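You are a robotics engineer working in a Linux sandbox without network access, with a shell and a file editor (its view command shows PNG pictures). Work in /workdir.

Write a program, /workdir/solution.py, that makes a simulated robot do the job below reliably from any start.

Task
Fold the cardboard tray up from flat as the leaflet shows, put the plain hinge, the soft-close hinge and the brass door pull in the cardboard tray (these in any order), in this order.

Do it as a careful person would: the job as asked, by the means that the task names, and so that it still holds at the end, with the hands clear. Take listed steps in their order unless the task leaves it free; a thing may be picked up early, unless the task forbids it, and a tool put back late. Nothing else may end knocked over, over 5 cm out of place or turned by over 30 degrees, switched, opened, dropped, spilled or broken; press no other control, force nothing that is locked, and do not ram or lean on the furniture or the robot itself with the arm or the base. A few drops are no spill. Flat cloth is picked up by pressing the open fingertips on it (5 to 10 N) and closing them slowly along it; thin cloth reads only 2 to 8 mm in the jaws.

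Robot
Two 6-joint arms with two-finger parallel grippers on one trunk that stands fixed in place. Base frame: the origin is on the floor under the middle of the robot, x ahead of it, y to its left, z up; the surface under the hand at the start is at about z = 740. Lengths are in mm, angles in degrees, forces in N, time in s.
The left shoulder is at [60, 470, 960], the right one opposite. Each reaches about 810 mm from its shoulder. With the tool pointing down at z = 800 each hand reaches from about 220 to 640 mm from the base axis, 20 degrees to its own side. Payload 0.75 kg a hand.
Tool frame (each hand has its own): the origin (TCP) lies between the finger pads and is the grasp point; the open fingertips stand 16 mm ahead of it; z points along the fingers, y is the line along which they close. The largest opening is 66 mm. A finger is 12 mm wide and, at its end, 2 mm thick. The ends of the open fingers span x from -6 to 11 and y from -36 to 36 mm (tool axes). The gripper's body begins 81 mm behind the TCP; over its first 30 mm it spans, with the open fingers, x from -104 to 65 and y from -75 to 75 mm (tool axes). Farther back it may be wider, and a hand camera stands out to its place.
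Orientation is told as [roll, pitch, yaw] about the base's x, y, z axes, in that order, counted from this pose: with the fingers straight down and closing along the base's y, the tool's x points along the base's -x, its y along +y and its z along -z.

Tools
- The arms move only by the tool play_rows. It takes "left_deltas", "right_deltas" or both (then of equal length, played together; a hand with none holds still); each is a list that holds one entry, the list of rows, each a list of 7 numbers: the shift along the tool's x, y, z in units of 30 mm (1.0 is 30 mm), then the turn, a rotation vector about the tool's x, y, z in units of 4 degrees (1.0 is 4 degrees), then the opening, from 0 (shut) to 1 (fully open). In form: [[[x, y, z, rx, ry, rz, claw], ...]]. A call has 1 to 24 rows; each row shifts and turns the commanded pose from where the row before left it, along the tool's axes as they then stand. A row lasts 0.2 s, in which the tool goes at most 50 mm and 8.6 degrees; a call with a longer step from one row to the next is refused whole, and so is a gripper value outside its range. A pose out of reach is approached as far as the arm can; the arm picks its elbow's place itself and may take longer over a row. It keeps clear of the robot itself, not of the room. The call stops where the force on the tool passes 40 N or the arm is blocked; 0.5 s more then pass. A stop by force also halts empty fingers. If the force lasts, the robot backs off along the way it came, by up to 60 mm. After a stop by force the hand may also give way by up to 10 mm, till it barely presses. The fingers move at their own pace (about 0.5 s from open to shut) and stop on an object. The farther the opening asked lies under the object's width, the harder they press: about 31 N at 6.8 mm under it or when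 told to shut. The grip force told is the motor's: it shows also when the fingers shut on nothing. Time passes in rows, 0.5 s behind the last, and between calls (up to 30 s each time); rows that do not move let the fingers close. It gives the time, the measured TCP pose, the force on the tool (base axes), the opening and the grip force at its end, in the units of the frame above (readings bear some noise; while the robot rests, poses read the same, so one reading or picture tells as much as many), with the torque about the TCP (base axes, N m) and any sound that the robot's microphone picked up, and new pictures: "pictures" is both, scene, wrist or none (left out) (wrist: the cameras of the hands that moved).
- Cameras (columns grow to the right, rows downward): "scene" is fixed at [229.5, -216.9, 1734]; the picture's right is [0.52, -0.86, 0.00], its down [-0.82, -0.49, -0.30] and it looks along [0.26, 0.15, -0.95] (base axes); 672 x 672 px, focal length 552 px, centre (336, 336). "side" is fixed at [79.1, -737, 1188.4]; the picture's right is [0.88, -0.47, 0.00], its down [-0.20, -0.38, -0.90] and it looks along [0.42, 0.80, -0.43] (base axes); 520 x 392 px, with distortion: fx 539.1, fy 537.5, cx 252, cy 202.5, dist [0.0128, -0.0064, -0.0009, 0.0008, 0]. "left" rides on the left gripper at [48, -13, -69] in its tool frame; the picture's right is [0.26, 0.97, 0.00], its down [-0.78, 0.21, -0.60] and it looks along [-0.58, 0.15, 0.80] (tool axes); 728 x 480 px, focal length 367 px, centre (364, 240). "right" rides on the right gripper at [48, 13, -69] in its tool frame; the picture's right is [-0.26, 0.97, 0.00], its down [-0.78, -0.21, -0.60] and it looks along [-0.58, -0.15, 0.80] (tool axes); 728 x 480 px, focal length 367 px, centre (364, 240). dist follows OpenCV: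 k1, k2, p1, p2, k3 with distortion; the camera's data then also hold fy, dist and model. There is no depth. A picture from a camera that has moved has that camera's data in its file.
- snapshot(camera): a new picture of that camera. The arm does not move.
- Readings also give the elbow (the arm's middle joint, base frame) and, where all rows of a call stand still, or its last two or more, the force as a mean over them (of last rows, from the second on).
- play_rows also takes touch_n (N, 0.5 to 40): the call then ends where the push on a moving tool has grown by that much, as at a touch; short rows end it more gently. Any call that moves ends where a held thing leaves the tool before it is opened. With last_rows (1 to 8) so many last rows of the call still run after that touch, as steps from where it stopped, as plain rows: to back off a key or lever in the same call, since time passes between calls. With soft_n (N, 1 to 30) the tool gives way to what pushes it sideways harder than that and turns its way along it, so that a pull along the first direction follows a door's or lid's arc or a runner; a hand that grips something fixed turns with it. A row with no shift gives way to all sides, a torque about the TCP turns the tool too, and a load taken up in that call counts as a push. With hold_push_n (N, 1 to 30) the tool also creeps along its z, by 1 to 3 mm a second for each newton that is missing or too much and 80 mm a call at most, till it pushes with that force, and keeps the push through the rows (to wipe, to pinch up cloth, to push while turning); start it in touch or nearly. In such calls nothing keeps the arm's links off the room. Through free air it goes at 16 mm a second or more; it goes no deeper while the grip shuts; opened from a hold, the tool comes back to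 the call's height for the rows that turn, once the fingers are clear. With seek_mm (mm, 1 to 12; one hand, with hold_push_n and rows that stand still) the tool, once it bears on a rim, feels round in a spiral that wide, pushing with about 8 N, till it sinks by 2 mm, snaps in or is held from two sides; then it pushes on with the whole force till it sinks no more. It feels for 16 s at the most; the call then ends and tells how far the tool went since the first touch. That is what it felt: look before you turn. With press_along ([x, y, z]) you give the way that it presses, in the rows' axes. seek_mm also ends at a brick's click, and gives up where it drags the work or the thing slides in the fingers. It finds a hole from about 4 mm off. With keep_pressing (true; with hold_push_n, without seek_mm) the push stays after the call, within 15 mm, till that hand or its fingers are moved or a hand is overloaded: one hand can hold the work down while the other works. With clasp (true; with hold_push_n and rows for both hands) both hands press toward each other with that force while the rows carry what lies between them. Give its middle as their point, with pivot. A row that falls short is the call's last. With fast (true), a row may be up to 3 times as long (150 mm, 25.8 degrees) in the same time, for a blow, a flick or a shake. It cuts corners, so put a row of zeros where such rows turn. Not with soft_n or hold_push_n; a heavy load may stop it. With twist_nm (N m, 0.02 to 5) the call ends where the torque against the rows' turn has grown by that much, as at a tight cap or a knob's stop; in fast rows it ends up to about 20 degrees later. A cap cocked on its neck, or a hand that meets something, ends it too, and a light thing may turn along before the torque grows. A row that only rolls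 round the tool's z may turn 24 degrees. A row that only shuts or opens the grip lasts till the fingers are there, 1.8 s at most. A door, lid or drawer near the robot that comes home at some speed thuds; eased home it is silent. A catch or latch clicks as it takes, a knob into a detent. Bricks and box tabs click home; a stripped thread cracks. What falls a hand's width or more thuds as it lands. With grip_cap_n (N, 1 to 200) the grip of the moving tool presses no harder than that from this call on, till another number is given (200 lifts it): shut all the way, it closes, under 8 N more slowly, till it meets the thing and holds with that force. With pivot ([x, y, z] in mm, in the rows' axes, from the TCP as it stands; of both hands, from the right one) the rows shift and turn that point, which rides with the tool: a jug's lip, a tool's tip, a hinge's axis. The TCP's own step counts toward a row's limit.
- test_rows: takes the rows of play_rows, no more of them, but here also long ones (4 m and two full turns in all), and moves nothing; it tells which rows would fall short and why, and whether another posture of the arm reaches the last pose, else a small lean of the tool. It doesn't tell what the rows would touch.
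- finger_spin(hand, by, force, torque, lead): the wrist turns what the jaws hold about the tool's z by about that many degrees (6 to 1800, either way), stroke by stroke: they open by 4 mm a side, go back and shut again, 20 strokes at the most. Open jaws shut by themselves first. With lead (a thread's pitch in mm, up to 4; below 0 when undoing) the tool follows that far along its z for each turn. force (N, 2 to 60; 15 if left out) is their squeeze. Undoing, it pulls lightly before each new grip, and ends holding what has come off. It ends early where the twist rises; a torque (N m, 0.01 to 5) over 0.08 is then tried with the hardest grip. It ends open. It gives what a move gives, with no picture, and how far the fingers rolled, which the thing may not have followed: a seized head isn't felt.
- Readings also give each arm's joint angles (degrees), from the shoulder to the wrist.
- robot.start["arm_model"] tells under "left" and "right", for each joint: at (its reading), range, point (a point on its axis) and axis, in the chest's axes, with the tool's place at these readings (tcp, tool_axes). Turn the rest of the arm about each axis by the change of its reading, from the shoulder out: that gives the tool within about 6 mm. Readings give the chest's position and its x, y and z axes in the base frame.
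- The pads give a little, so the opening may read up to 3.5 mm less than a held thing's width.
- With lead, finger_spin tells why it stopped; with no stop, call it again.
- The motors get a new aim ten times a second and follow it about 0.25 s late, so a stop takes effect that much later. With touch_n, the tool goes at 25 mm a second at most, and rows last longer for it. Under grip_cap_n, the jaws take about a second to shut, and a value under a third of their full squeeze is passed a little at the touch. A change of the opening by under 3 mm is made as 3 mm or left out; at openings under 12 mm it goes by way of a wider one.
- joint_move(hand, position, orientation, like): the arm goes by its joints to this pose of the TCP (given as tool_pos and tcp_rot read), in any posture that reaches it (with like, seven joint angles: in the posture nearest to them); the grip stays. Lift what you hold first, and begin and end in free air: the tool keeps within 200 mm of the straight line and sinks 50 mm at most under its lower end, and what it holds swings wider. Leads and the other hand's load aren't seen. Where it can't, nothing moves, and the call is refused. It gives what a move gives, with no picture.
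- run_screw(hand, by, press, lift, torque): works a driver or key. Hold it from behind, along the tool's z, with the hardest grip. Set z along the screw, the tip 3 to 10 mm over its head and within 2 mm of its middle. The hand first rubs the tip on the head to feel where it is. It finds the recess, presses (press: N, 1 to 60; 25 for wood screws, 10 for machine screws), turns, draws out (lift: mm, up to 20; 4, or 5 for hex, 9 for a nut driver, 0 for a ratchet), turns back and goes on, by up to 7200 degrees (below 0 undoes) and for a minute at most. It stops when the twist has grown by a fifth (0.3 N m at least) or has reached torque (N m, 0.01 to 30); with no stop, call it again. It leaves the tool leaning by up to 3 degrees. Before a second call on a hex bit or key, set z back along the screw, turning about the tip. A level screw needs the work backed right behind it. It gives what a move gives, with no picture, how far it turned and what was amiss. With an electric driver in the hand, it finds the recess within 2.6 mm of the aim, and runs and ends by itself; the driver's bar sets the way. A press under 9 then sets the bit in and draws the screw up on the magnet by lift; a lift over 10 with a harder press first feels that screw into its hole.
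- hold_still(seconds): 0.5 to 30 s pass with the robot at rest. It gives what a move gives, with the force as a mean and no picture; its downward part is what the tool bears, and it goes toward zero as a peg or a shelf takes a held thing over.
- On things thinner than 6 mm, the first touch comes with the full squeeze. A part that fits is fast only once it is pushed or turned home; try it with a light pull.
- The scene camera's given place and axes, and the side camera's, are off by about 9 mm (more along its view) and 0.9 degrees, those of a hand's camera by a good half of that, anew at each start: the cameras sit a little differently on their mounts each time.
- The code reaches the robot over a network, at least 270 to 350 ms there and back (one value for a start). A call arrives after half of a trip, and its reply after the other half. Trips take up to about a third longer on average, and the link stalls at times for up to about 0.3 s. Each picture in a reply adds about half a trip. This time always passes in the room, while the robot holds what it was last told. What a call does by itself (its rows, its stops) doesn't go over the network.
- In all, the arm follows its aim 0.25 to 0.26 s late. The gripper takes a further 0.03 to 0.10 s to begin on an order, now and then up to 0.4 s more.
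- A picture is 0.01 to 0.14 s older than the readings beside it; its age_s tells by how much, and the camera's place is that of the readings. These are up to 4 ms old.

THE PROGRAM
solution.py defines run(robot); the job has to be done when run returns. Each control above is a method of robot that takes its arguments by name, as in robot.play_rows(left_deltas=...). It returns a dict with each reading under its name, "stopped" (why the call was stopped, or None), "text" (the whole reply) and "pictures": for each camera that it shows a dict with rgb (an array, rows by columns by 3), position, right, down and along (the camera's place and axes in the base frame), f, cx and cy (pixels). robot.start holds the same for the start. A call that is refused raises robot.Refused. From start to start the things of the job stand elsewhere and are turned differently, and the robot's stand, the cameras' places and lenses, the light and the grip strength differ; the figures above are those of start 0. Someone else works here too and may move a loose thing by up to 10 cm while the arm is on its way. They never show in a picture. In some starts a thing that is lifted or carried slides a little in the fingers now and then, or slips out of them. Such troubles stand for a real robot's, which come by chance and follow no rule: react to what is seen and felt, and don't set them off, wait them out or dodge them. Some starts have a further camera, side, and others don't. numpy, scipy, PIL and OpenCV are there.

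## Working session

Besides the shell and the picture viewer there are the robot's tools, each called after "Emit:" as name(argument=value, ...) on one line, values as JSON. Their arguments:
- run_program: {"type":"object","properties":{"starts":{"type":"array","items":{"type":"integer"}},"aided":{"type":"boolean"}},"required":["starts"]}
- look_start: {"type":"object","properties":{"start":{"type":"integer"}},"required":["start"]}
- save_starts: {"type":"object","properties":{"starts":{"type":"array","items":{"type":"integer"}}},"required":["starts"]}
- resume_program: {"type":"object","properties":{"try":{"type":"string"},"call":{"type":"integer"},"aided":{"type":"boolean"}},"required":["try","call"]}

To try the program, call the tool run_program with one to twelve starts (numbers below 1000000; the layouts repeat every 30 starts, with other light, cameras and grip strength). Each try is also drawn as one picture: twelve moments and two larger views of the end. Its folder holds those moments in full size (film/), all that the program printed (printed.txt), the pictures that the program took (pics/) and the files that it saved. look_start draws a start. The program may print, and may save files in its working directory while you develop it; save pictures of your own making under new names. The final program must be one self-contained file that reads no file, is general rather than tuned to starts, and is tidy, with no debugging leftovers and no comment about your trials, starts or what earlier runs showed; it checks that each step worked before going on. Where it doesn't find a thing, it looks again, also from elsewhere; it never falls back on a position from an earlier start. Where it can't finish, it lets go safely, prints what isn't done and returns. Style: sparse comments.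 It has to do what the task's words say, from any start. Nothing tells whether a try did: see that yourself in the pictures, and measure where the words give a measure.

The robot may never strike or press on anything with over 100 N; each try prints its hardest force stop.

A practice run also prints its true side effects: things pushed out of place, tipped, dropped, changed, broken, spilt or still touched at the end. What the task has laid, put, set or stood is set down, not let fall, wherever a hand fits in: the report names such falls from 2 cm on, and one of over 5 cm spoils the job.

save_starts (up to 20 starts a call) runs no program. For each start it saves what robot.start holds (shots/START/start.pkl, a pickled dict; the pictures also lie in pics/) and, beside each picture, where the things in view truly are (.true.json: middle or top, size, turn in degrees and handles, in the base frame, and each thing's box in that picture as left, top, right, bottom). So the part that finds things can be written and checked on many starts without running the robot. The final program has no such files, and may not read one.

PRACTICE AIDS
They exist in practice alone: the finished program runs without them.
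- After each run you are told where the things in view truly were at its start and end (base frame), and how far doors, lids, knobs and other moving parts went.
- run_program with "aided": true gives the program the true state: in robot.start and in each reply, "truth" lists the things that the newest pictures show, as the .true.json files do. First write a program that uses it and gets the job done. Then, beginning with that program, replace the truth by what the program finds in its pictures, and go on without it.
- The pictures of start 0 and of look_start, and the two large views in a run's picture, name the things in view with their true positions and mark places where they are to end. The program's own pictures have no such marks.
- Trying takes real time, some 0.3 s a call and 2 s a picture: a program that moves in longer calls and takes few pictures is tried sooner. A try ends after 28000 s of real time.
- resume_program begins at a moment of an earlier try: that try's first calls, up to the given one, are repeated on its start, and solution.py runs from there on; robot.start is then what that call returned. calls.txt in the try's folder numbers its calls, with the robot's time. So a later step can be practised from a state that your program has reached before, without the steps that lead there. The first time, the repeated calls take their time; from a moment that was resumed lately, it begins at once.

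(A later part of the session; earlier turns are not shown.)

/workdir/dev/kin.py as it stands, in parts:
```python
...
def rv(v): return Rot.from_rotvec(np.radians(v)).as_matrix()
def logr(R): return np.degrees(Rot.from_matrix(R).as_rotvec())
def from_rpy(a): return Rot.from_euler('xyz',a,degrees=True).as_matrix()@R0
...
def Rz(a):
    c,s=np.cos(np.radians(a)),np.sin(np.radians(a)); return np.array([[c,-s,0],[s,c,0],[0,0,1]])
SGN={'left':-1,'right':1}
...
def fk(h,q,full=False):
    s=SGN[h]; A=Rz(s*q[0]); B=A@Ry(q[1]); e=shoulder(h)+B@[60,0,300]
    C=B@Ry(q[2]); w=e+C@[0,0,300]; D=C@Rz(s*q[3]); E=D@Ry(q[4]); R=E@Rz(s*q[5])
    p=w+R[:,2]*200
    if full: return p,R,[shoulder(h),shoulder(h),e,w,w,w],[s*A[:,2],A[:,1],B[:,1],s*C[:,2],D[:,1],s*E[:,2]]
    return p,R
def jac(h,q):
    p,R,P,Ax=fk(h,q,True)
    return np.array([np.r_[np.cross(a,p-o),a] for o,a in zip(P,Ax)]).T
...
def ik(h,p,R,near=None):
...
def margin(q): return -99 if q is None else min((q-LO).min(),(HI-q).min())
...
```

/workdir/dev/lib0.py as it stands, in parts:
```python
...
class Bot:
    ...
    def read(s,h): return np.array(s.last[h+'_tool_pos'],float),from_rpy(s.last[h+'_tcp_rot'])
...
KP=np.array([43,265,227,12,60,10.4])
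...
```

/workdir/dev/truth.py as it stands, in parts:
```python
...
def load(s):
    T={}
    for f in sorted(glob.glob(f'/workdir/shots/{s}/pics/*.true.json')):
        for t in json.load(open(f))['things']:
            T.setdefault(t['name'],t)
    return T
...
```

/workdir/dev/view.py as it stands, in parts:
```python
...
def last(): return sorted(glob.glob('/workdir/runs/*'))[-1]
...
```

```bash
cd /workdir/dev; cat > fric4.py <<'E'
import pickle,glob,numpy as np
from kin import *
import matplotlib
E
python3 -c "import matplotlib" 2>&1; cat > fric4.py <<'E'
import pickle,glob,numpy as np
from kin import *
from lib0 import KP
np.set_printoptions(precision=2,suppress=True,linewidth=200)
for d in sorted(glob.glob('/workdir/runs/015*')):
    L=pickle.load(open(d+'/log.pkl','rb'))
    for h in ('left','right'):
        E=[];T=[];D=[];K=[];qp=None
        for i,e in enumerate(L):
            r=e['rep']; qr=np.array(r[h+'_joint angles'])[[0,1,3,4,5,6]]
            q=ik(h,np.array(r[h+'_tool_pos']),from_rpy(r[h+'_tcp_rot']),qr)
            qc=ik(h,*e['cmd'][h],qr); J=jac(h,q); J[:3]/=1000
            w=np.r_[r.get(h+'_mean force',r[h+'_ft_force']),r[h+'_ft_torque']]
            E.append(qc-q); T.append(-J.T@w); D.append(q-qp if qp is not None else q*0); qp=q; K.append((i-1)%8)
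        E,T,D,K=map(np.array,(E,T,D,K)); print(d[-7:],h,'start tau',T[0])
        for j in range(6):
            A=np.c_[E[1:,j],np.ones(len(E)-1)]; k=np.linalg.lstsq(A,T[1:,j],rcond=None)[0]
            ok=(abs(D[:,j])>.4)&(K>0); s=np.sign(D[ok,j]); B=np.c_[s,s*0+1]; f=np.linalg.lstsq(B,E[ok,j],rcond=None)[0]; f2=np.linalg.lstsq(B,T[ok,j],rcond=None)[0]
            print('  ',j,'KP %.0f off %.2fNm res %.2f'%(k[0]*57.3,k[1],np.std(A@k-T[1:,j])),'| dead,bias',f,'res %.2f'%np.std(B@f-E[ok,j]),'| tau',f2,'res %.2f'%np.std(B@f2-T[ok,j]),'creep %.3f'%np.std(D[K==7,j]),'by speed',np.array([np.mean(((E[ok,j]-f[1])*s)[(K[ok]-1)%3==m]) for m in range(3)]))
E
python3 fric4.py
```

```text
Traceback (most recent call last):
  File "<string>", line 1, in <module>
    import matplotlib
ModuleNotFoundError: No module named 'matplotlib'
_start1 left start tau [ 0.07 -0.05 -0.01  0.02  0.03  0.01]
   0 KP 22 off 0.01Nm res 0.25 | dead,bias [ 0.15 -0.03] res 0.13 | tau [ 0.12 -0.01] res 0.25 creep 0.052 by speed [0.08 0.16 0.21]
   1 KP 35 off -0.23Nm res 0.77 | dead,bias [ 0.64 -0.17] res 0.18 | tau [ 0.41 -0.34] res 0.81 creep 0.073 by speed [0.63 0.64 0.67]
   2 KP 216 off -0.08Nm res 1.29 | dead,bias [ 0.44 -0.02] res 0.24 | tau [ 2.27 -0.15] res 0.60 creep 0.083 by speed [0.45 0.48 0.4 ]
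   3 KP -0 off -0.01Nm res 0.09 | dead,bias [ 0.14 -0.58] res 0.38 | tau [ 0.   -0.01] res 0.09 creep 0.072 by speed [0.1  0.19 0.14]
   4 KP -13 off 0.12Nm res 1.29 | dead,bias [0.28 0.09] res 0.25 | tau [-0.28  0.07] res 1.25 creep 0.096 by speed [0.39 0.24 0.21]
   5 KP -1 off 0.01Nm res 0.04 | dead,bias [0.19 0.19] res 0.39 | tau [-0.02  0.  ] res 0.04 creep 0.113 by speed [0.18 0.23 0.17]
_start1 right start tau [-0.32  0.07 -0.04 -0.14 -0.08  0.01]
   0 KP 19 off 0.11Nm res 0.28 | dead,bias [ 0.17 -0.21] res 0.17 | tau [0.11 0.01] res 0.25 creep 0.031 by speed [0.13 0.17 0.21]
   1 KP 29 off -0.11Nm res 0.84 | dead,bias [ 0.69 -0.21] res 0.20 | tau [ 0.42 -0.27] res 0.92 creep 0.065 by speed [0.72 0.64 0.72]
   2 KP 219 off -0.07Nm res 1.23 | dead,bias [ 0.47 -0.01] res 0.24 | tau [ 2.33 -0.2 ] res 0.77 creep 0.119 by speed [0.55 0.43 0.45]
   3 KP 2 off 0.00Nm res 0.12 | dead,bias [ 0.18 -0.23] res 0.47 | tau [ 0.01 -0.02] res 0.13 creep 0.201 by speed [0.18 0.18 0.2 ]
   4 KP -41 off 0.16Nm res 1.27 | dead,bias [ 0.28 -0.04] res 0.24 | tau [-0.47  0.02] res 1.19 creep 0.079 by speed [0.27 0.31 0.24]
   5 KP -0 off 0.00Nm res 0.06 | dead,bias [ 0.17 -0.05] res 0.47 | tau [-0.03 -0.  ] res 0.05 creep 0.214 by speed [0.1  0.19 0.22]
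_start8 left start tau [ 0.07 -0.75 -0.43  0.06  0.06  0.01]
   0 KP 11 off 0.01Nm res 0.25 | dead,bias [ 0.12 -0.03] res 0.15 | tau [ 0.08 -0.02] res 0.27 creep 0.050 by speed [0.07 0.12 0.16]
   1 KP 35 off -0.15Nm res 0.74 | dead,bias [ 0.68 -0.28] res 0.18 | tau [ 0.46 -0.36] res 0.75 creep 0.062 by speed [0.67 0.68 0.69]
   2 KP 224 off -0.58Nm res 1.22 | dead,bias [0.41 0.12] res 0.24 | tau [ 2.08 -0.27] res 0.69 creep 0.097 by speed [0.4  0.44 0.38]
   3 KP 3 off 0.02Nm res 0.10 | dead,bias [ 0.18 -0.49] res 0.35 | tau [ 0.04 -0.01] res 0.10 creep 0.166 by speed [0.14 0.18 0.24]
   4 KP -6 off 0.10Nm res 1.25 | dead,bias [ 0.24 -0.08] res 0.23 | tau [-0.24  0.01] res 1.16 creep 0.125 by speed [0.22 0.29 0.22]
   5 KP -2 off 0.00Nm res 0.06 | dead,bias [0.21 0.09] res 0.35 | tau [-0.03 -0.  ] res 0.05 creep 0.182 by speed [0.17 0.27 0.2 ]
_start8 right start tau [-0.03 -0.23 -0.07 -0.01  0.06 -0.01]
   0 KP 30 off 0.14Nm res 0.30 | dead,bias [ 0.16 -0.21] res 0.15 | tau [0.1  0.03] res 0.29 creep 0.053 by speed [0.12 0.15 0.21]
   1 KP 32 off -0.13Nm res 0.82 | dead,bias [ 0.7  -0.14] res 0.28 | tau [ 0.55 -0.25] res 0.85 creep 0.053 by speed [0.71 0.65 0.73]
   2 KP 197 off 0.21Nm res 1.15 | dead,bias [ 0.51 -0.05] res 0.26 | tau [ 2.19 -0.06] res 0.68 creep 0.064 by speed [0.54 0.52 0.46]
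   3 KP 2 off -0.01Nm res 0.12 | dead,bias [0.26 0.1 ] res 0.57 | tau [ 0.01 -0.01] res 0.12 creep 0.117 by speed [0.35 0.19 0.24]
   4 KP -51 off 0.18Nm res 1.19 | dead,bias [ 0.25 -0.05] res 0.26 | tau [-0.45  0.13] res 1.15 creep 0.094 by speed [0.26 0.22 0.27]
   5 KP -1 off -0.00Nm res 0.06 | dead,bias [ 0.23 -0.28] res 0.61 | tau [-0.02 -0.  ] res 0.06 creep 0.171 by speed [0.22 0.24 0.23]
```

```bash
cd /workdir/dev; cat > fric5.py <<'E'
import pickle,glob,numpy as np
from kin import *
np.set_printoptions(precision=2,suppress=True,linewidth=200)
for d in sorted(glob.glob('/workdir/runs/015*')):
    L=pickle.load(open(d+'/log.pkl','rb'))
    for h in ('left','right'):
        A=[];y=[];JJ=[];qp=None;F=[];TA=[];TT=[];qq=[]
        for i,e in enumerate(L):
            r=e['rep']; qr=np.array(r[h+'_joint angles'])[[0,1,3,4,5,6]]
            p=np.array(r[h+'_tool_pos']); R=from_rpy(r[h+'_tcp_rot']); q=ik(h,p,R,qr); qq.append(q-qr)
            qc=ik(h,*e['cmd'][h],qr); J=jac(h,q); J[:3]*=np.pi/180
            G=np.eye(6); v=p-[400,-200*SGN[h],850]; G[:3,3:]=np.radians(np.cross(np.eye(3),v).T); M=np.linalg.solve(J,G)
            if qp is not None:
                for j in range(6):
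                    if abs(q[j]-qp[j])>.4 and (i-1)%8 not in(0,7):
                        a=np.zeros(18); a[j]=np.sign(q[j]-qp[j]); a[6+j]=1; a[12:]=M[j]; A.append(a); y.append(qc[j]-q[j]); JJ.append(j)
            qp=q
        A,y,JJ=map(np.array,(A,y,JJ)); print(d[-7:],h,'ik-read sd',np.std(qq,0))
        for cols in (list(range(12)),list(range(6))+list(range(12,18)),list(range(18))):
            k=np.linalg.lstsq(A[:,cols],y,rcond=None)[0]; e=A[:,cols]@k-y
            print('  ',k[6:],np.array([e[JJ==j].std() for j in range(6)]))
E
python3 fric5.py
```

```text
_start1 left ik-read sd [0.04 0.04 0.05 0.06 0.06 0.08]
   [-0.03 -0.17 -0.02 -0.58  0.09  0.19] [0.13 0.18 0.24 0.38 0.25 0.39]
   [ 0.19  1.79 -0.15  0.44 -0.13 -0.16] [0.14 0.19 0.24 0.36 0.24 0.37]
   [-0.23 -0.92 -0.64  0.28  0.31 -0.18 -3.86  3.16 -9.01  1.16  0.64 -0.34] [0.14 0.18 0.23 0.26 0.23 0.34]
_start1 right ik-read sd [0.04 0.04 0.05 0.1  0.06 0.11]
   [-0.21 -0.21 -0.01 -0.25 -0.04 -0.04] [0.17 0.2  0.24 0.46 0.24 0.46]
   [ 0.85 -1.91  0.7  -0.19 -0.1   0.01] [0.16 0.21 0.22 0.37 0.24 0.41]
   [-0.32 -0.33 -0.09  0.38 -0.15 -0.1  -1.01 -0.93 -1.73 -0.56  0.03  0.45] [0.17 0.22 0.23 0.33 0.24 0.4 ]
_start8 left ik-read sd [0.04 0.04 0.05 0.07 0.06 0.09]
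   [-0.03 -0.28  0.12 -0.49 -0.08  0.08] [0.15 0.18 0.24 0.35 0.23 0.35]
   [-0.04  1.67  0.08  0.33 -0.21 -0.21] [0.15 0.18 0.23 0.34 0.23 0.34]
   [-0.26 -1.15 -0.4   0.45  0.25 -0.22 -3.29  2.73 -9.42  1.17  0.52 -0.47] [0.15 0.19 0.24 0.21 0.23 0.29]
_start8 right ik-read sd [0.04 0.04 0.05 0.09 0.06 0.1 ]
   [-0.21 -0.14 -0.05  0.1  -0.05 -0.27] [0.15 0.28 0.26 0.57 0.26 0.6 ]
   [ 0.11 -1.59  0.03 -0.13  0.12  0.08] [0.15 0.28 0.25 0.4  0.25 0.43]
   [-0.18 -0.31 -0.36  0.2  -0.16  0.06 -2.27 -1.9  -3.17 -0.49  0.44  0.36] [0.16 0.29 0.25 0.37 0.25 0.41]
```

```bash
cd /workdir/dev; cat > t3.py <<'E'
import pickle,glob,numpy as np
from kin import *
np.set_printoptions(precision=2,suppress=True,linewidth=200,formatter={'float':lambda x:'%6.2f'%x})
L=pickle.load(open('/workdir/runs/015_start1/log.pkl','rb')); h='left'; qp=None
for i,e in enumerate(L[:34]):
    r=e['rep']; qr=np.array(r[h+'_joint angles'])[[0,1,3,4,5,6]]
    p=np.array(r[h+'_tool_pos']); R=from_rpy(r[h+'_tcp_rot']); q=ik(h,p,R,qr); qc=ik(h,*e['cmd'][h],qr)
    if qp is not None: print('%2d'%len(e['way'].get(h,[])),(qc-qp),(qc-q),r[h+'_ft_force'],'%.1f'%(r['t']-t))
    qp=qc; t=r['t']
E
python3 t3.py
```

```text
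 8 [-27.37  -9.40  58.02 -13.85 -58.18   2.70] [ -0.38  -0.81   0.54  -1.23  -0.25   0.31] [7.3, -3.5, -4.0] 2.3
 2 [  1.90   1.35   3.00  -4.80  -4.09   6.94] [  0.00   0.67   0.37  -1.15  -0.09   0.94] [2.5, -0.7, 3.5] 1.2
 2 [ -2.30   2.72  -6.16  10.55   5.21  -9.46] [ -0.25   0.71  -0.74  -0.82   0.60   0.21] [-6.9, 2.8, 0.5] 1.6
12 [  1.58  -9.20   6.80  -6.84   1.63   6.15] [  0.26  -0.69   0.24  -1.23   0.74   0.91] [6.7, -3.3, -3.8] 3.2
 3 [ -0.39   6.97 -10.75   3.58   4.34  -3.33] [ -0.21   0.63  -0.88  -0.51   0.66   0.05] [-6.5, 3.4, 0.6] 1.4
 6 [ -3.70   0.44   6.05  -2.52  -7.75  -4.45] [ -0.11   0.40   0.42  -1.74  -0.13   0.89] [1.6, -1.8, 3.4] 2.0
12 [  4.65  -7.59   4.17  -2.25   5.52   8.10] [  0.29  -0.56   0.13  -1.15   0.72   1.13] [7.5, -3.2, -3.9] 3.4
 0 [  0.00   0.00   0.00   0.00  -0.00   0.00] [  0.20  -0.51   0.05  -1.05   0.64   0.97] [5.9, -2.7, -4.2] 2.8
 7 [ 16.15   3.79  -4.32   6.49  -3.33 -38.28] [  0.40   0.80  -0.95  -0.51   0.08   0.24] [-5.7, 4.3, 1.7] 2.2
 1 [ -2.77  -2.22   1.40   3.86   2.40  -6.46] [  0.19  -0.39  -0.25  -0.77   0.99   0.70] [6.0, -5.3, -3.1] 1.2
 4 [  0.38   4.46  -0.04  -4.79  -7.61   4.31] [  0.05   0.41  -0.32  -0.34   0.02   0.24] [-3.3, 2.6, 1.4] 1.8
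 9 [  4.90   0.16  -1.24   0.30   1.03   6.38] [  0.34   0.44  -0.25  -0.48   0.14   0.54] [-5.1, 5.5, 0.4] 2.6
 3 [ -4.39  -1.66  -0.75  -3.43   2.55  -5.82] [ -0.25  -0.67  -0.69  -0.15   0.53  -0.43] [0.3, 0.2, -5.7] 1.4
 6 [  2.15  -4.90   8.87  -0.32  -3.75   7.65] [  0.26  -0.58   0.57  -0.18  -0.38   0.47] [6.0, -5.6, -3.3] 2.0
 9 [ -1.84   6.76 -10.33   6.08   5.85 -10.16] [ -0.19   0.52  -0.41  -0.13   0.51  -0.13] [-6.0, 4.1, 0.2] 3.1
 0 [  0.00   0.00   0.00   0.00   0.00   0.00] [ -0.17   0.48  -0.26  -0.15   0.41  -0.08] [-4.2, 4.1, -0.2] 2.8
 4 [  0.19   5.34 -11.78   6.08  -7.19  20.97] [  0.14   0.53  -0.64  -0.70  -0.11   1.18] [-6.3, 5.0, 1.8] 1.6
 1 [ -1.93   1.48  -0.64   0.85  -1.82  -4.93] [  0.04   0.48  -0.54  -0.58  -0.12   0.42] [-5.9, 4.7, 1.4] 1.0
 4 [ -0.92  -3.59   1.40   5.30  -0.83  -3.61] [ -0.29  -0.91   0.25   0.13  -0.16  -0.47] [7.3, -7.4, -2.1] 1.6
11 [  2.65   4.45   0.57  -8.27  -0.48  12.59] [  0.30   0.56   0.22  -0.56   0.17   0.37] [1.5, -1.4, 3.8] 3.2
 2 [  4.17   0.56  -0.46  -6.36  -1.37   6.02] [  0.01   0.36  -0.08  -0.32  -0.70   0.22] [-5.2, 5.6, 1.9] 1.4
 5 [ -3.81   3.42  -6.84   8.86   2.11  -7.99] [ -0.15   0.35  -0.30  -0.12   0.20   0.03] [-5.7, 5.0, 0.7] 2.2
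 6 [  1.54  -3.16   1.66  -1.41   2.68   0.43] [  0.18  -1.34   0.58  -0.35  -0.24   0.09] [4.2, -4.5, -4.7] 2.0
 0 [  0.00   0.00   0.00   0.00   0.00   0.00] [  0.14  -1.23   0.50  -0.20  -0.18  -0.05] [4.4, -3.4, -4.5] 2.8
 3 [ -2.10 -11.80  14.41  17.71  -6.72   2.54] [ -0.03  -0.82   0.34  -0.47  -0.17   0.62] [6.3, -6.1, -3.1] 2.0
 2 [  1.10   5.52  -5.02  -0.39   1.54   1.34] [  0.14   0.75  -0.74  -0.35   0.30   0.28] [-5.4, 6.1, 0.2] 1.2
 1 [  1.30  -0.23   2.16  -8.26  -5.10   8.86] [  0.17   0.42   0.35  -0.29  -0.07   0.21] [1.1, -1.0, 3.3] 1.4
 8 [ -2.28  -5.42   3.02   5.71   3.12  -7.15] [ -0.23  -0.83   0.27  -0.12   0.48  -0.07] [5.7, -6.5, -4.0] 2.4
 2 [ -2.52  -4.40   6.20   9.91  -3.53 -10.05] [ -0.25  -0.84   0.58   0.56  -0.29  -0.72] [5.8, -6.4, -2.4] 1.4
 7 [  4.50  10.18 -10.53 -10.31   2.40  13.80] [  0.18   0.54  -0.70  -0.76   0.61   0.92] [-5.5, 5.7, 0.1] 2.2
11 [ -5.92  -3.46   4.40   9.53   1.01 -19.19] [ -0.20  -0.82   0.39  -0.64   0.21   0.48] [7.1, -5.7, -4.4] 3.0
 0 [  0.00   0.00   0.00   0.00   0.00   0.00] [ -0.19  -0.76   0.30  -0.69   0.18   0.40] [5.3, -5.4, -3.3] 2.8
 4 [-17.71 -10.41  13.48  -6.70  11.69 -29.13] [ -0.02  -0.61   0.21  -1.32   0.46   0.57] [7.5, -3.1, -3.6] 1.8
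```

```bash
cd /workdir/dev; cat > lib1.py <<'E'
import numpy as np, pickle
from kin import *
np.set_printoptions(precision=1,suppress=True,linewidth=200)
SIDES=('left','right'); OTHER={'left':'right','right':'left'}
UP=np.array([0,0,1.]); TABLE=740.
KP=np.array([43,265,227,12,60,10.4])
DEAD=np.array([0.13,0.66,0.45,0.17,0.24,0.2])
OFFS={1:{'left':[1.54,.12,.04,-3.68,-1.23,-.55],'right':[-.15,-.72,.83,1.66,-1.58,1.09]},
 18:{'left':[.92,-.22,.24,-1.37,-1.15,1.47],'right':[-.08,-.14,-.03,.65,-.16,.73]},
 8:{'left':[-.05,-.6,.73,1.12,-1.51,-.47],'right':[.29,-.15,.03,-.18,-.27,.46]}}
def unit(v): v=np.array(v,float); return v/np.linalg.norm(v)
def sind(a): return np.sin(np.radians(a))
def cosd(a): return np.cos(np.radians(a))
def tand(a): return np.tan(np.radians(a))
def tool(z,y,x):
    """z along the fingers, closing along +-y, camera on the side of x"""
    z=unit(z); y=unit(y-z*(z@y))
    if np.cross(y,z)@x<0: y=-y
    return np.column_stack([np.cross(y,z),y,z])
def tip(side=0,gap=66): return np.array([3.8,side*gap/2,16.4])
class Halt(Exception): pass
class Arm:
    def __init__(s,h,rep):
        s.h=h; s.offset=np.zeros(6); s.bias=np.array([0,-.2,0,0,0,0.]); s.sense=np.zeros(6)
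        s.update(rep); s.cmd=s.read; s.goal=s.qr.copy(); s.gap=min(66,rep[h+'_finger_gap']); s.way=[]; s.force=np.zeros(3)
    def update(s,rep):
        s.read=(np.array(rep[s.h+'_tool_pos'],float),from_rpy(rep[s.h+'_tcp_rot']))
        q=np.array(rep[s.h+'_joint angles'])[[0,1,3,4,5,6]]; s.qr=ik(s.h,*s.read,q); s.F=np.array(rep[s.h+'_ft_force']); s.width=rep[s.h+'_finger_gap']
    def pose(s): return fk(s.h,s.qr+s.offset)
    def point(s,at): p,R=s.pose(); return p+R@at
    def planned(s,at=np.zeros(3)):
        p,R=fk(s.h,s.goal+s.offset); return p+R@at,R
    def solve(s,p,R,at,near=None):
        q=ik(s.h,p-R@at,R,None if near is None else near+s.offset)
        if margin(q)<0.3: raise Halt(f'{s.h} cannot reach {p} {q}')
        return q-s.offset
    def add(s,q,gap=None,force=(0,0,0),at=np.zeros(3),press=False):
        s.force=np.array(force,float); J=jac(s.h,q); R=fk(s.h,q)[1]
        load=np.degrees((J[:3].T@s.force+J[3:].T@np.cross(R@at,s.force))/1000/KP)
        s.sense=np.clip(s.sense+(q-s.goal)/.15,-1,1)
        if press: s.sense=np.clip(load/.3,-1,1)
        if gap is not None: s.gap=gap
        s.goal=q; c=q+DEAD*s.sense+s.bias+load
        if margin(c)<0.1: raise Halt(f'{s.h} at limit {c}')
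        s.way.append((*fk(s.h,c),s.gap/66)); return s
    def to(s,p,R=None,at=np.zeros(3),gap=None,force=(0,0,0),step=30,n=1,press=False):
        p0,R0=s.planned(at); R=R0 if R is None else R; w=logr(R0.T@R); f0=s.force; force=np.array(force,float)
        n=int(np.ceil(max(n,np.linalg.norm(p-p0)/step,np.linalg.norm(w)/6,np.linalg.norm(force-f0)/3)))
        for k in np.arange(1,n+1)/n: s.add(s.solve(p0+(p-p0)*k,R0@rv(w*k),at,s.goal),gap,f0+(force-f0)*k,at,press)
        return s
    def by(s,d,**kw): return s.to(s.planned()[0]+d,**kw)
    def swing(s,p,R,at=np.zeros(3),gap=None):
        q0=s.goal; q1=s.solve(p,R,at)
        for n in range(1,200):
            w=[fk(s.h,q0+(q1-q0)*k/n) for k in range(n+1)]
            if all(np.linalg.norm(a[0]-c[0])<32 and np.linalg.norm(logr(a[1].T@c[1]))<7 for a,c in zip(w,w[1:])): break
        for k in range(1,n+1): s.add(q0+(q1-q0)*k/n,gap)
        return s
    def rows(s):
        p,R=s.cmd; out=[]
        for q,Q,g in s.way:
            d,w=R.T@(q-p),logr(R.T@Q); n=int(np.ceil(max(1e-6,np.linalg.norm(d)/48,np.linalg.norm(w)/8.3)))
            for k in range(n): out.append([*(rv(w*k/n).T@d/n/30),*(w/n/4),g])
            p,R=q,Q
        s.cmd=p,R; s.way=[]
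        return [[float(x) for x in r] for r in out]
class Rig:
    def __init__(s,robot):
        s.r=robot; s.last=robot.start; s.n=0; s.arms={h:Arm(h,robot.start) for h in SIDES}; s.T={}; s.note(robot.start); s.log=[]
        s.left,s.right=s.arms['left'],s.arms['right']
    def note(s,rep): s.T.update({t['name']:t for t in rep.get('truth',[])})
    def go(s,learn=True,**kw):
        rows={h:a.rows() for h,a in s.arms.items() if a.way}; n=max(map(len,rows.values()))
        for r in rows.values(): r+=[[0,0,0,0,0,0,r[-1][6]]]*(n-len(r))
        for i in range(0,n,24):
            k=dict(kw)
            if i+24<n: k.pop('pictures',None)
            s.last=s.r.play_rows(**{h+'_deltas':[r[i:i+24]] for h,r in rows.items()},**k); s.n+=1; s.note(s.last)
            for a in s.arms.values(): a.update(s.last)
            for l in s.last['text'].split('\n'):
                if any(w in l for w in ('reach','sound','heard','short','click')): print('  >',l[:200])
            if s.last['stopped']:
                print('STOP',s.last['stopped'][:90])
                for a in s.arms.values(): a.cmd=a.read; a.goal=a.qr.copy(); a.force=np.zeros(3); a.sense*=0
                return False
        for h in rows:
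            a=s.arms[h]
            if learn and not a.force.any(): a.bias+=np.clip(a.goal-a.qr,-1,1)*np.abs(a.sense)*0.7
        return True
    def snap(s,c):
        r=s.r.snapshot(camera=c); s.note(r); s.n+=1; return r['pictures'][c]
    def ang(s):
        T=s.T; t=T.get('cardboard tray',{})
        return f"tray {t.get('centre')} {t.get('yaw')} "+' '.join(''.join(w[0] for w in n.split()[2:])+f"={t['now']:.0f}" for n,t in sorted(T.items()) if 'now' in t and n.startswith('cardboard') and abs(t['now'])>0.5)
    def frame(s):
        t=s.T['cardboard tray']; return np.array([t['centre'][0],t['centre'][1],TABLE]),Rz((t['yaw']%180)-90)
    def save(s): pickle.dump(s.arms,open('arms.pkl','wb'))
    def load(s,run):
        import glob; s.arms=pickle.load(open(glob.glob(f'/workdir/runs/{run}*')[0]+'/arms.pkl','rb')); s.left,s.right=s.arms['left'],s.arms['right']
E
cd ..; cat > solution.py <<'E'
import sys,os; sys.path.insert(0,'/workdir/dev')
from lib1 import *
def run(robot):
    b=Rig(robot); k=int(os.getcwd().split('start')[-1])
    for h in SIDES: b.arms[h].offset=np.array(OFFS[k][h])
    c,F=b.frame(); X,Y=F[:,0],F[:,1]; W=lambda x,y,z: c+F@[x,y,z]
    def wall(s,a,e):
        # s: -1 front, +1 back; e: end of the working hand
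        o=b.arms[OTHER[a.h]]; n=X*s
        RH=tool(-UP-e*-Y*tand(25),Y,-X); RW=tool(-UP-n*tand(15)-e*Y*tand(0 if s<0 else 25),X,Y*e)
        at=tip(np.sign(RW[:,1]@n)); y=e*(65 if s<0 else 85)
        def rep(tag,cam='side'):
            if cam: b.snap(cam)
            print(tag,F.T@(a.point(at)-c),'plan',F.T@(a.planned(at)[0]-c),a.F,b.ang())
        H=W(-s*25,-e*70,1.7)
        o.swing(H+UP*75,RH,tip(),gap=0); a.swing(W(s*134,y,75),RW,at,gap=66); b.go()
        o.to(H+UP*10,at=tip()); a.to(W(s*134,y,10),at=at); b.go(); rep('above',None)
        o.to(H,at=tip(),force=-UP*13,press=True); a.to(W(s*134,y,0),at=at,force=-UP*4,press=True); b.go(); rep('land',None)
        print('holder',F.T@(o.point(tip())-c),o.F)
        z=a.point(at)[2]-TABLE
        a.to(W(s*123.5,y,z),at=at,force=-UP*2-n*4,n=6); b.go(); rep('edge',a.h)
        def arc(t,r): return W(s*70.9,y,z)+r*(n*cosd(t)+UP*sind(t))
        for T in ((0,2,4,6,8,10),(13,16,20,24),(28,32,36,40)):
            for t in T: a.to(arc(t,52.6),at=at,force=-3.5*(n*cosd(t)+UP*sind(t)))
            b.go(); rep(f'arc {t}')
        for t in range(48,161,8): a.to(arc(t,42),at=at)
        b.go(learn=False); rep('peak')
        for t in range(150,59,-15): a.to(arc(t,42),at=at)
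        a.by(UP*45); b.go(); rep('free')
        o.to(H+UP*80,at=tip()); b.go()
    wall(-1,b.right,-1)
    b.right.by([0,-90,0]); b.left.by([0,90,0]); b.go()
    wall(1,b.left,1)
    b.save()
E
```

```text
(no output)
```

Emit:
run_program(starts=[1], aided=true)

```text
start 1: the program ran to its end; ended at 52 s after 33 calls; force stops 0; side effects: none; picture: runs/016_start1/film.png
truly, at the start (base frame, mm): cardboard tray middle [416.0, 42.0, 741.0], turned -79.0 degrees; plain hinge middle [298.0, -306.0, 750.0], turned 155.0 degrees; cardboard tray inside top [420.0, 42.0, 742.0], turned -79.0 degrees; soft-close hinge middle [452.0, -349.0, 754.0], turned -64.0 degrees; brass door pull middle [434.0, 341.0, 754.0], turned 94.0 degrees; cardboard tray front wall middle [320.0, 23.0, 741.0], turned to 0.0 degrees (shut 90.0, open 0.0); cardboard tray left front ear middle [296.0, 156.0, 741.0], turned to 0.0 degrees (shut 90.0, open 0.0); cardboard tray left outer wall middle [390.0, 171.0, 741.0], turned to 0.0 degrees (shut 90.0, open 0.0); cardboard tray left wall top middle [384.0, 199.0, 741.0], turned to 0.0 degrees (shut 90.0, open 0.0); cardboard tray right front ear middle [348.0, -109.0, 741.0], turned to 0.0 degrees (shut 90.0, open 0.0); cardboard tray left inner wall middle [379.0, 226.0, 741.0], turned to 0.0 degrees (shut 90.0, open 0.0); cardboard tray back wall middle [511.0, 61.0, 741.0], turned to 0.0 degrees (shut 90.0, open 0.0); cardboard tray left back ear middle [483.0, 193.0, 741.0], turned to 0.0 degrees (shut 90.0, open 0.0); cardboard tray right outer wall middle [441.0, -88.0, 741.0], turned to 0.0 degrees (shut 90.0, open 0.0); cardboard tray right wall top middle [447.0, -116.0, 741.0], turned to 0.0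 degrees (shut 90.0, open 0.0); cardboard tray right inner wall middle [452.0, -143.0, 741.0], turned to 0.0 degrees (shut 90.0, open 0.0)
truly, at the end (base frame, mm): cardboard tray middle [415.0, 41.0, 741.0], turned -76.0 degrees; plain hinge middle [298.0, -306.0, 750.0], turned 155.0 degrees; cardboard tray inside top [419.0, 42.0, 742.0], turned -76.0 degrees; soft-close hinge middle [452.0, -349.0, 754.0], turned -64.0 degrees; brass door pull middle [434.0, 341.0, 754.0], turned 94.0 degrees; cardboard tray right outer wall middle [448.0, -87.0, 741.0], turned to 0.1 degrees (shut 90.0, open 0.0); cardboard tray left back ear middle [473.0, 195.0, 741.0], turned to 0.1 degrees (shut 90.0, open 0.0); cardboard tray right wall top middle [455.0, -114.0, 741.0], turned to -0.0 degrees (shut 90.0, open 0.0); cardboard tray right front ear middle [356.0, -114.0, 741.0], turned to 0.3 degrees (shut 90.0, open 0.0); cardboard tray left outer wall middle [382.0, 168.0, 741.0], turned to 0.1 degrees (shut 90.0, open 0.0); cardboard tray front wall middle [321.0, 16.0, 741.0], turned to 0.1 degrees (shut 90.0, open 0.0); cardboard tray back wall middle [509.0, 65.0, 741.0], turned to 0.1 degrees (shut 90.0, open 0.0); cardboard tray left wall top middle [375.0, 196.0, 741.0], turned to -0.0 degrees (shut 90.0, open 0.0); cardboard tray right inner wall middle [462.0, -142.0, 741.0], turned to -0.0 degrees (shut 90.0, open 0.0); cardboard tray left inner wall middle [368.0, 223.0, 741.0], turned to -0.0 degrees (shut 90.0, open 0.0); cardboard tray right back ear middle [541.0, -66.0, 741.0], turned to 0.2 degrees (shut 90.0, open 0.0)
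truly, parts that move: cardboard tray front wall turns from 90 (shut) to 0 (open) degrees: 0 at the start, 0 to 0.1 on the way, 0.1 at the end; cardboard tray left front ear turns from 90 (shut) to 0 (open) degrees: 0 at the start, 0 to 0.1 on the way, 0.1 at the end; cardboard tray left outer wall turns from 90 (shut) to 0 (open) degrees: 0 at the start, 0 to 0.2 on the way, 0.1 at the end; cardboard tray left wall top turns from 90 (shut) to 0 (open) degrees: 0 at the start, 0 to 0 on the way, -0 at the end; cardboard tray right front ear turns from 90 (shut) to 0 (open) degrees: 0 at the start, 0 to 0.4 on the way, 0.3 at the end; cardboard tray left inner wall turns from 90 (shut) to 0 (open) degrees: 0 at the start, 0 to 0 on the way, -0 at the end; cardboard tray back wall turns from 90 (shut) to 0 (open) degrees: 0 at the start, 0 to 0.2 on the way, 0.1 at the end; cardboard tray left back ear turns from 90 (shut) to 0 (open) degrees: 0 at the start, 0 to 0.1 on the way, 0.1 at the end
above [-133.2  -65.    10.1] plan [-134.  -65.   10.] [0.7 2.6 3.2] tray [416.0, 42.0, 741.0] -79.0 
land [-135.9  -67.7    0.3] plan [-134.  -65.    0.] [-4.2 -5.3 11.9] tray [416.0, 42.0, 741.0] -79.0 
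holder [23.1 74.4  2.3] [-2.4  2.1 23. ]
edge [-115.9  -71.1    0.6] plan [-123.5  -65.     0.3] [-8.5 -6.8  6.3] tray [420.0, 41.0, 741.0] -77.0 
arc 10 [-105.6  -78.3    6.3] plan [-122.7  -65.     9.4] [ 0.6  0.  -6. ] tray [421.0, 41.0, 741.0] -76.0 
arc 24 [-104.5  -77.6   17.6] plan [-119.   -65.    21.7] [ 0.1 -1.4 -5.4] tray [421.0, 41.0, 741.0] -77.0 
arc 40 [-100.3  -75.8   28. ] plan [-111.2  -65.    34.1] [-0.3 -0.2 -5.6] tray [421.0, 41.0, 741.0] -77.0 
peak [-32.  -64.9  13.1] plan [-31.4 -65.   14.6] [-7.4 -9.6  2.1] tray [421.0, 41.0, 741.0] -77.0 
free [-93.3 -65.3  76.8] plan [-91.9 -65.   81.6] [-0.5 -0.2 -6. ] tray [421.0, 41.0, 741.0] -77.0 
above [133.8  84.    8.2] plan [134.  85.  10.] [ 0.4 -1.1  2.4] tray [418.0, 44.0, 741.0] -76.0 
land [134.6  86.5   1.8] plan [134.  85.   0.] [-4.9  2.6 12.1] tray [418.0, 44.0, 741.0] -76.0 
holder [-26.4 -73.4   2.8] [-4.7 -3.3 25.1]
edge [122.6  85.4   2.3] plan [123.5  85.    1.8] [12.6 -3.1 -1.6] tray [418.0, 44.0, 741.0] -76.0 
arc 10 [104.7  75.3   4.9] plan [122.7  85.   11. ] [11.2 -5.6 -6.1] tray [417.0, 45.0, 741.0] -75.0 
arc 24 [102.7  77.6  16.6] plan [119.   85.   23.2] [10.6 -4.9 -5.7] tray [417.0, 45.0, 741.0] -75.0 
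arc 40 [98.4 80.4 27.1] plan [111.2  85.   35.6] [11.  -5.1 -4.9] tray [417.0, 45.0, 741.0] -75.0 
peak [32.5 85.2 18.8] plan [31.4 85.  16.2] [ 1.9 -1.   2.9] tray [417.0, 45.0, 741.0] -75.0 
free [93.5 85.4 81.8] plan [91.9 85.  83.2] [-0.1 -0.3 -5.9] tray [417.0, 45.0, 741.0] -75.0
```

```bash
cd /workdir; python3 - <<'E'
import re
s=open('dev/lib1.py').read()
s=s.replace("            for l in s.last['text']","            s.log.append({h:dict(cmd=a.cmd,qr=a.qr,F=a.F,T=s.last[h+'_ft_torque'],sense=a.sense.copy(),force=a.force,goal=a.goal) for h,a in s.arms.items()})\n            for l in s.last['text']")
s=s.replace("def save(s): pickle.dump(s.arms,open('arms.pkl','wb'))","def save(s): pickle.dump(s.arms,open('arms.pkl','wb')); pickle.dump(s.log,open('log.pkl','wb'))")
open('dev/lib1.py','w').write(s)
E
cat > solution.py <<'E'
import sys,os; sys.path.insert(0,'/workdir/dev')
from lib1 import *
def run(robot):
    b=Rig(robot); k=int(os.getcwd().split('start')[-1])
    for h in SIDES: b.arms[h].offset=np.array(OFFS[k][h])
    c,F=b.frame(); X,Y=F[:,0],F[:,1]; W=lambda x,y,z: c+F@[x,y,z]
    s=-1; a=b.right; o=b.left; e=-1; n=X*s; y=-65
    RH=tool(-UP-e*-Y*tand(25),Y,-X); H=W(-s*25,-e*70,1.7)
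    o.swing(H+UP*75,RH,tip(),gap=0); b.go(); o.to(H+UP*10,at=tip()); b.go()
    for f in (3,8,13): o.to(H,at=tip(),force=-UP*f,press=True); b.go(); print('holder',F.T@(o.point(tip())-c),o.F)
    for al,push in ((35,2),(15,2),(45,2),(25,2)):
        b.snap('side'); c,F=b.frame(); X,Y=F[:,0],F[:,1]; n=X*s
        RW=tool(-UP-n*tand(al),X,Y*e); at=tip(np.sign(RW[:,1]@n))
        def rep(tag,cam='side'):
            if cam: b.snap(cam)
            print(al,tag,F.T@(a.point(at)-c),a.F,b.ang()[4:])
        a.swing(W(s*130,y,45),RW,at,gap=66); b.go()
        a.to(W(s*130,y,10),at=at); b.go()
        a.to(W(s*130,y,0),at=at,force=-UP*2,press=True); b.go(); rep('land',None)
        z=a.point(at)[2]-TABLE
        a.to(W(s*123.5,y,z),at=at,force=-UP*1-n*push,n=6); b.go(); rep('edge',a.h)
        def arc(t,r): return W(s*70.9,y,z)+r*(n*cosd(t)+UP*sind(t))
        for t in (0,.5,2,4,6,9):
            a.to(arc(t,52.6),at=at,force=-push*(n*cosd(t)+UP*sind(t)),n=2)
            b.go(); rep(f'arc {t}')
        a.to(W(s*135,y,12),at=at); b.go()
    b.save()
E
```

```text
(no output)
```

Emit:
run_program(starts=[18], aided=true)

```text
start 18: the program ran to its end; ended at 84 s after 81 calls; force stops 0; side effects: fittings is still touched; picture: runs/017_start18/film.png
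truly, at the start (base frame, mm): cardboard tray middle [444.0, -6.0, 741.0], turned -80.0 degrees; plain hinge middle [343.0, -306.0, 750.0], turned -1.0 degrees; cardboard tray inside top [448.0, -5.0, 742.0], turned -80.0 degrees; soft-close hinge middle [554.0, -272.0, 754.0], turned -169.0 degrees; brass door pull middle [368.0, 429.0, 754.0], turned -5.0 degrees; cardboard tray right front ear middle [374.0, -156.0, 741.0], turned to 0.0 degrees (shut 90.0, open 0.0); cardboard tray right outer wall middle [467.0, -136.0, 741.0], turned to 0.0 degrees (shut 90.0, open 0.0); cardboard tray right wall top middle [472.0, -164.0, 741.0], turned to 0.0 degrees (shut 90.0, open 0.0); cardboard tray left front ear middle [326.0, 110.0, 741.0], turned to 0.0 degrees (shut 90.0, open 0.0); cardboard tray right inner wall middle [477.0, -191.0, 741.0], turned to 0.0 degrees (shut 90.0, open 0.0); cardboard tray left outer wall middle [421.0, 124.0, 741.0], turned to 0.0 degrees (shut 90.0, open 0.0); cardboard tray left wall top middle [416.0, 152.0, 741.0], turned to 0.0 degrees (shut 90.0, open 0.0); cardboard tray front wall middle [349.0, -23.0, 741.0], turned to 0.0 degrees (shut 90.0, open 0.0); cardboard tray left inner wall middle [411.0, 179.0, 741.0], turned to 0.0 degrees (shut 90.0, open 0.0); cardboard tray right back ear middle [562.0, -122.0, 741.0], turned to 0.0 degrees (shut 90.0, open 0.0); cardboard tray left back ear middle [515.0, 144.0, 741.0], turned to 0.0 degrees (shut 90.0, open 0.0)
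truly, at the end (base frame, mm): cardboard tray middle [446.0, -5.0, 741.0], turned -79.0 degrees; plain hinge middle [343.0, -306.0, 750.0], turned -1.0 degrees; cardboard tray inside top [450.0, -4.0, 742.0], turned -79.0 degrees; soft-close hinge middle [554.0, -272.0, 754.0], turned -169.0 degrees; brass door pull middle [368.0, 429.0, 754.0], turned -5.0 degrees; cardboard tray left outer wall middle [420.0, 125.0, 741.0], turned to 0.0 degrees (shut 90.0, open 0.0); cardboard tray front wall middle [351.0, -24.0, 741.0], turned to 0.0 degrees (shut 90.0, open 0.0); cardboard tray right front ear middle [379.0, -156.0, 741.0], turned to 0.1 degrees (shut 90.0, open 0.0); cardboard tray left wall top middle [415.0, 152.0, 741.0], turned to -0.0 degrees (shut 90.0, open 0.0); cardboard tray left back ear middle [514.0, 146.0, 741.0], turned to 0.0 degrees (shut 90.0, open 0.0); cardboard tray back wall middle [542.0, 14.0, 741.0], turned to 0.1 degrees (shut 90.0, open 0.0); cardboard tray left inner wall middle [409.0, 180.0, 741.0], turned to -0.0 degrees (shut 90.0, open 0.0); cardboard tray left front ear middle [326.0, 109.0, 741.0], turned to 0.0 degrees (shut 90.0, open 0.0); cardboard tray right outer wall middle [472.0, -134.0, 741.0], turned to 0.2 degrees (shut 90.0, open 0.0); cardboard tray right wall top middle [478.0, -162.0, 741.0], turned to -0.0 degrees (shut 90.0, open 0.0); cardboard tray right inner wall middle [483.0, -189.0, 741.0], turned to -0.0 degrees (shut 90.0, open 0.0)
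truly, parts that move: cardboard tray right front ear turns from 90 (shut) to 0 (open) degrees: 0 at the start, 0 to 0.1 on the way, 0.1 at the end; cardboard tray right outer wall turns from 90 (shut) to 0 (open) degrees: 0 at the start, 0 to 0.2 on the way, 0.2 at the end; cardboard tray right wall top turns from 90 (shut) to 0 (open) degrees: 0 at the start, 0 to 0 on the way, -0 at the end; cardboard tray left front ear turns from 90 (shut) to 0 (open) degrees: 0 at the start, 0 to 0 on the way, 0 at the end; cardboard tray right inner wall turns from 90 (shut) to 0 (open) degrees: 0 at the start, 0 to 0 on the way, -0 at the end; cardboard tray left outer wall turns from 90 (shut) to 0 (open) degrees: 0 at the start, 0 to 0.1 on the way, 0 at the end; cardboard tray left wall top turns from 90 (shut) to 0 (open) degrees: 0 at the start, 0 to 0 on the way, -0 at the end; cardboard tray front wall turns from 90 (shut) to 0 (open) degrees: 0 at the start, 0 to 0.7 on the way, 0 at the end
 -0.1  5.8]  [444.0, -6.0, 741.0] -80.0 
35 edge [-120.4  -68.     2.1] [-5.  -6.3  4.3]  [444.0, -6.0, 741.0] -80.0 
35 arc 0 [-118.4  -67.3    2.8] [-4.5 -1.7  4. ]  [445.0, -6.0, 741.0] -80.0 
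35 arc 0.5 [-117.4  -66.5    3.2] [-0.3 -0.5 -0.6]  [445.0, -6.0, 741.0] -80.0 
35 arc 2 [-116.5  -67.7    4.3] [ 3.4  5.4 -6.4]  [445.0, -6.0, 741.0] -80.0 
35 arc 4 [-114.9  -68.1    7.4] [ 3.2  6.2 -6.5]  [445.0, -6.0, 741.0] -80.0 
35 arc 6 [-115.2  -68.2    9.3] [ 2.9  4.  -6.8]  [445.0, -6.0, 741.0] -80.0 
35 arc 9 [-115.2  -68.6   12. ] [ 1.   2.1 -6.2]  [445.0, -6.0, 741.0] -80.0 
15 land [-130.1  -64.     1.7] [-0.1  0.9  3.5]  [445.0, -5.0, 741.0] -80.0 
15 edge [-121.   -68.9    0.8] [-7.1 -8.4  0.9]  [445.0, -5.0, 741.0] -80.0 
15 arc 0 [-120.9  -68.9    1.2] [-5.9 -4.6  1.5]  [445.0, -5.0, 741.0] -80.0 
15 arc 0.5 [-120.7  -68.8    1.3] [-6.7 -7.   0.2]  [445.0, -5.0, 741.0] -80.0 fw=1
15 arc 2 [-120.7  -68.7    2.1] [-2.9  0.3 -3.8]  [445.0, -5.0, 741.0] -79.0 fw=1
15 arc 4 [-119.7  -68.4    3. ] [-0.9 -0.4 -6.3]  [445.0, -5.0, 741.0] -79.0 fw=1
15 arc 6 [-115.5  -68.9    6.5] [ 1.7  0.5 -5.4]  [445.0, -5.0, 741.0] -79.0 fw=1
15 arc 9 [-114.7  -68.7    9.5] [ 1.3  2.9 -5.4]  [445.0, -5.0, 741.0] -79.0 fw=1
45 land [-128.2  -65.6    1.8] [-1.6  1.8  6.9]  [445.0, -5.0, 741.0] -79.0 fw=1
45 edge [-120.5  -69.2    1.9] [-5.4 -6.8  4.8]  [446.0, -5.0, 741.0] -79.0 fw=1
45 arc 0 [-120.3  -67.6    2.1] [-6.3 -6.5  4.9]  [446.0, -5.0, 741.0] -79.0 fw=1
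45 arc 0.5 [-120.2  -65.6    2.7] [-4.4 -1.8  1.4]  [446.0, -5.0, 741.0] -79.0 fw=1
45 arc 2 [-120.   -66.8    2.5] [ 0.2  2.3 -7. ]  [446.0, -5.0, 741.0] -79.0 fw=1
45 arc 4 [-117.1  -68.3    5.5] [ 1.8  4.  -6.7]  [446.0, -5.0, 741.0] -79.0 
45 arc 6 [-116.1  -68.7    7.7] [ 2.5  5.1 -6.8]  [446.0, -5.0, 741.0] -79.0 
45 arc 9 [-115.6  -68.6   11.1] [ 2.3  5.3 -7.1]  [446.0, -5.0, 741.0] -79.0 
25 land [-132.2  -67.6    0.8] [-5.1 -6.8 10.4]  [446.0, -5.0, 741.0] -79.0 
25 edge [-121.3  -69.8    0.8] [-7.1 -9.   4.2]  [446.0, -5.0, 741.0] -79.0 
25 arc 0 [-121.2  -68.6    1.3] [-6.9 -6.8  4.2]  [446.0, -5.0, 741.0] -79.0 
25 arc 0.5 [-120.7  -67.6    1.6] [-3.5 -2.6  0.9]  [446.0, -5.0, 741.0] -79.0 
25 arc 2 [-120.6  -68.3    1.8] [-3.4 -1.4 -5.7]  [446.0, -5.0, 741.0] -79.0 
25 arc 4 [-116.   -70.4    5. ] [ 1.5  3.6 -5. ]  [446.0, -5.0, 741.0] -79.0 
25 arc 6 [-114.9  -70.     7.9] [ 1.8  3.3 -5.8]  [446.0, -5.0, 741.0] -79.0 
25 arc 9 [-114.6  -69.9    8.7] [ 1.2  2.4 -6.7]  [446.0, -5.0, 741.0] -79.0
```

```bash
cd /workdir; head -5 runs/017*/printed.txt; ls runs/017*/pics | grep right.png; cat > dev/t4.py <<'E'
import glob,sys,numpy as np,cv2
from PIL import Image
fs=sorted(glob.glob(sys.argv[1]))[int(sys.argv[2]):]; x0,y0,x1,y1=map(int,sys.argv[3:7]); k=float(sys.argv[7])
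ims=[cv2.resize((255*(np.array(Image.open(f).convert('RGB'))[y0:y1,x0:x1]/255.)**0.6).astype('u1'),None,fx=k,fy=k,interpolation=cv2.INTER_CUBIC) for f in fs]
c=max(1,1500//ims[0].shape[1])
while len(ims)%c: ims.append(ims[0]*0)
Image.fromarray(np.vstack([np.hstack(ims[i:i+c]) for i in range(0,len(ims),c)])).save('/workdir/dev/a.png')
E
python3 dev/t4.py 'runs/017*/pics/*right.png' 1 150 40 600 330 1.6
```

```text
holder [24.5 71.8  2.5] [-1.5  0.6 10.5]
holder [24.6 71.9  2.4] [-1.1  1.5 17.6]
holder [24.6 72.   2.4] [ 3.3 -3.4 20.5]
35 land [-131.8  -65.9    1.5] [-0.5 -0.1  5.8]  [444.0, -6.0, 741.0] -80.0 
35 edge [-120.4  -68.     2.1] [-5.  -6.3  4.3]  [444.0, -6.0, 741.0] -80.0 
000_right.png
013_right.png
036_right.png
058_right.png
081_right.png
```

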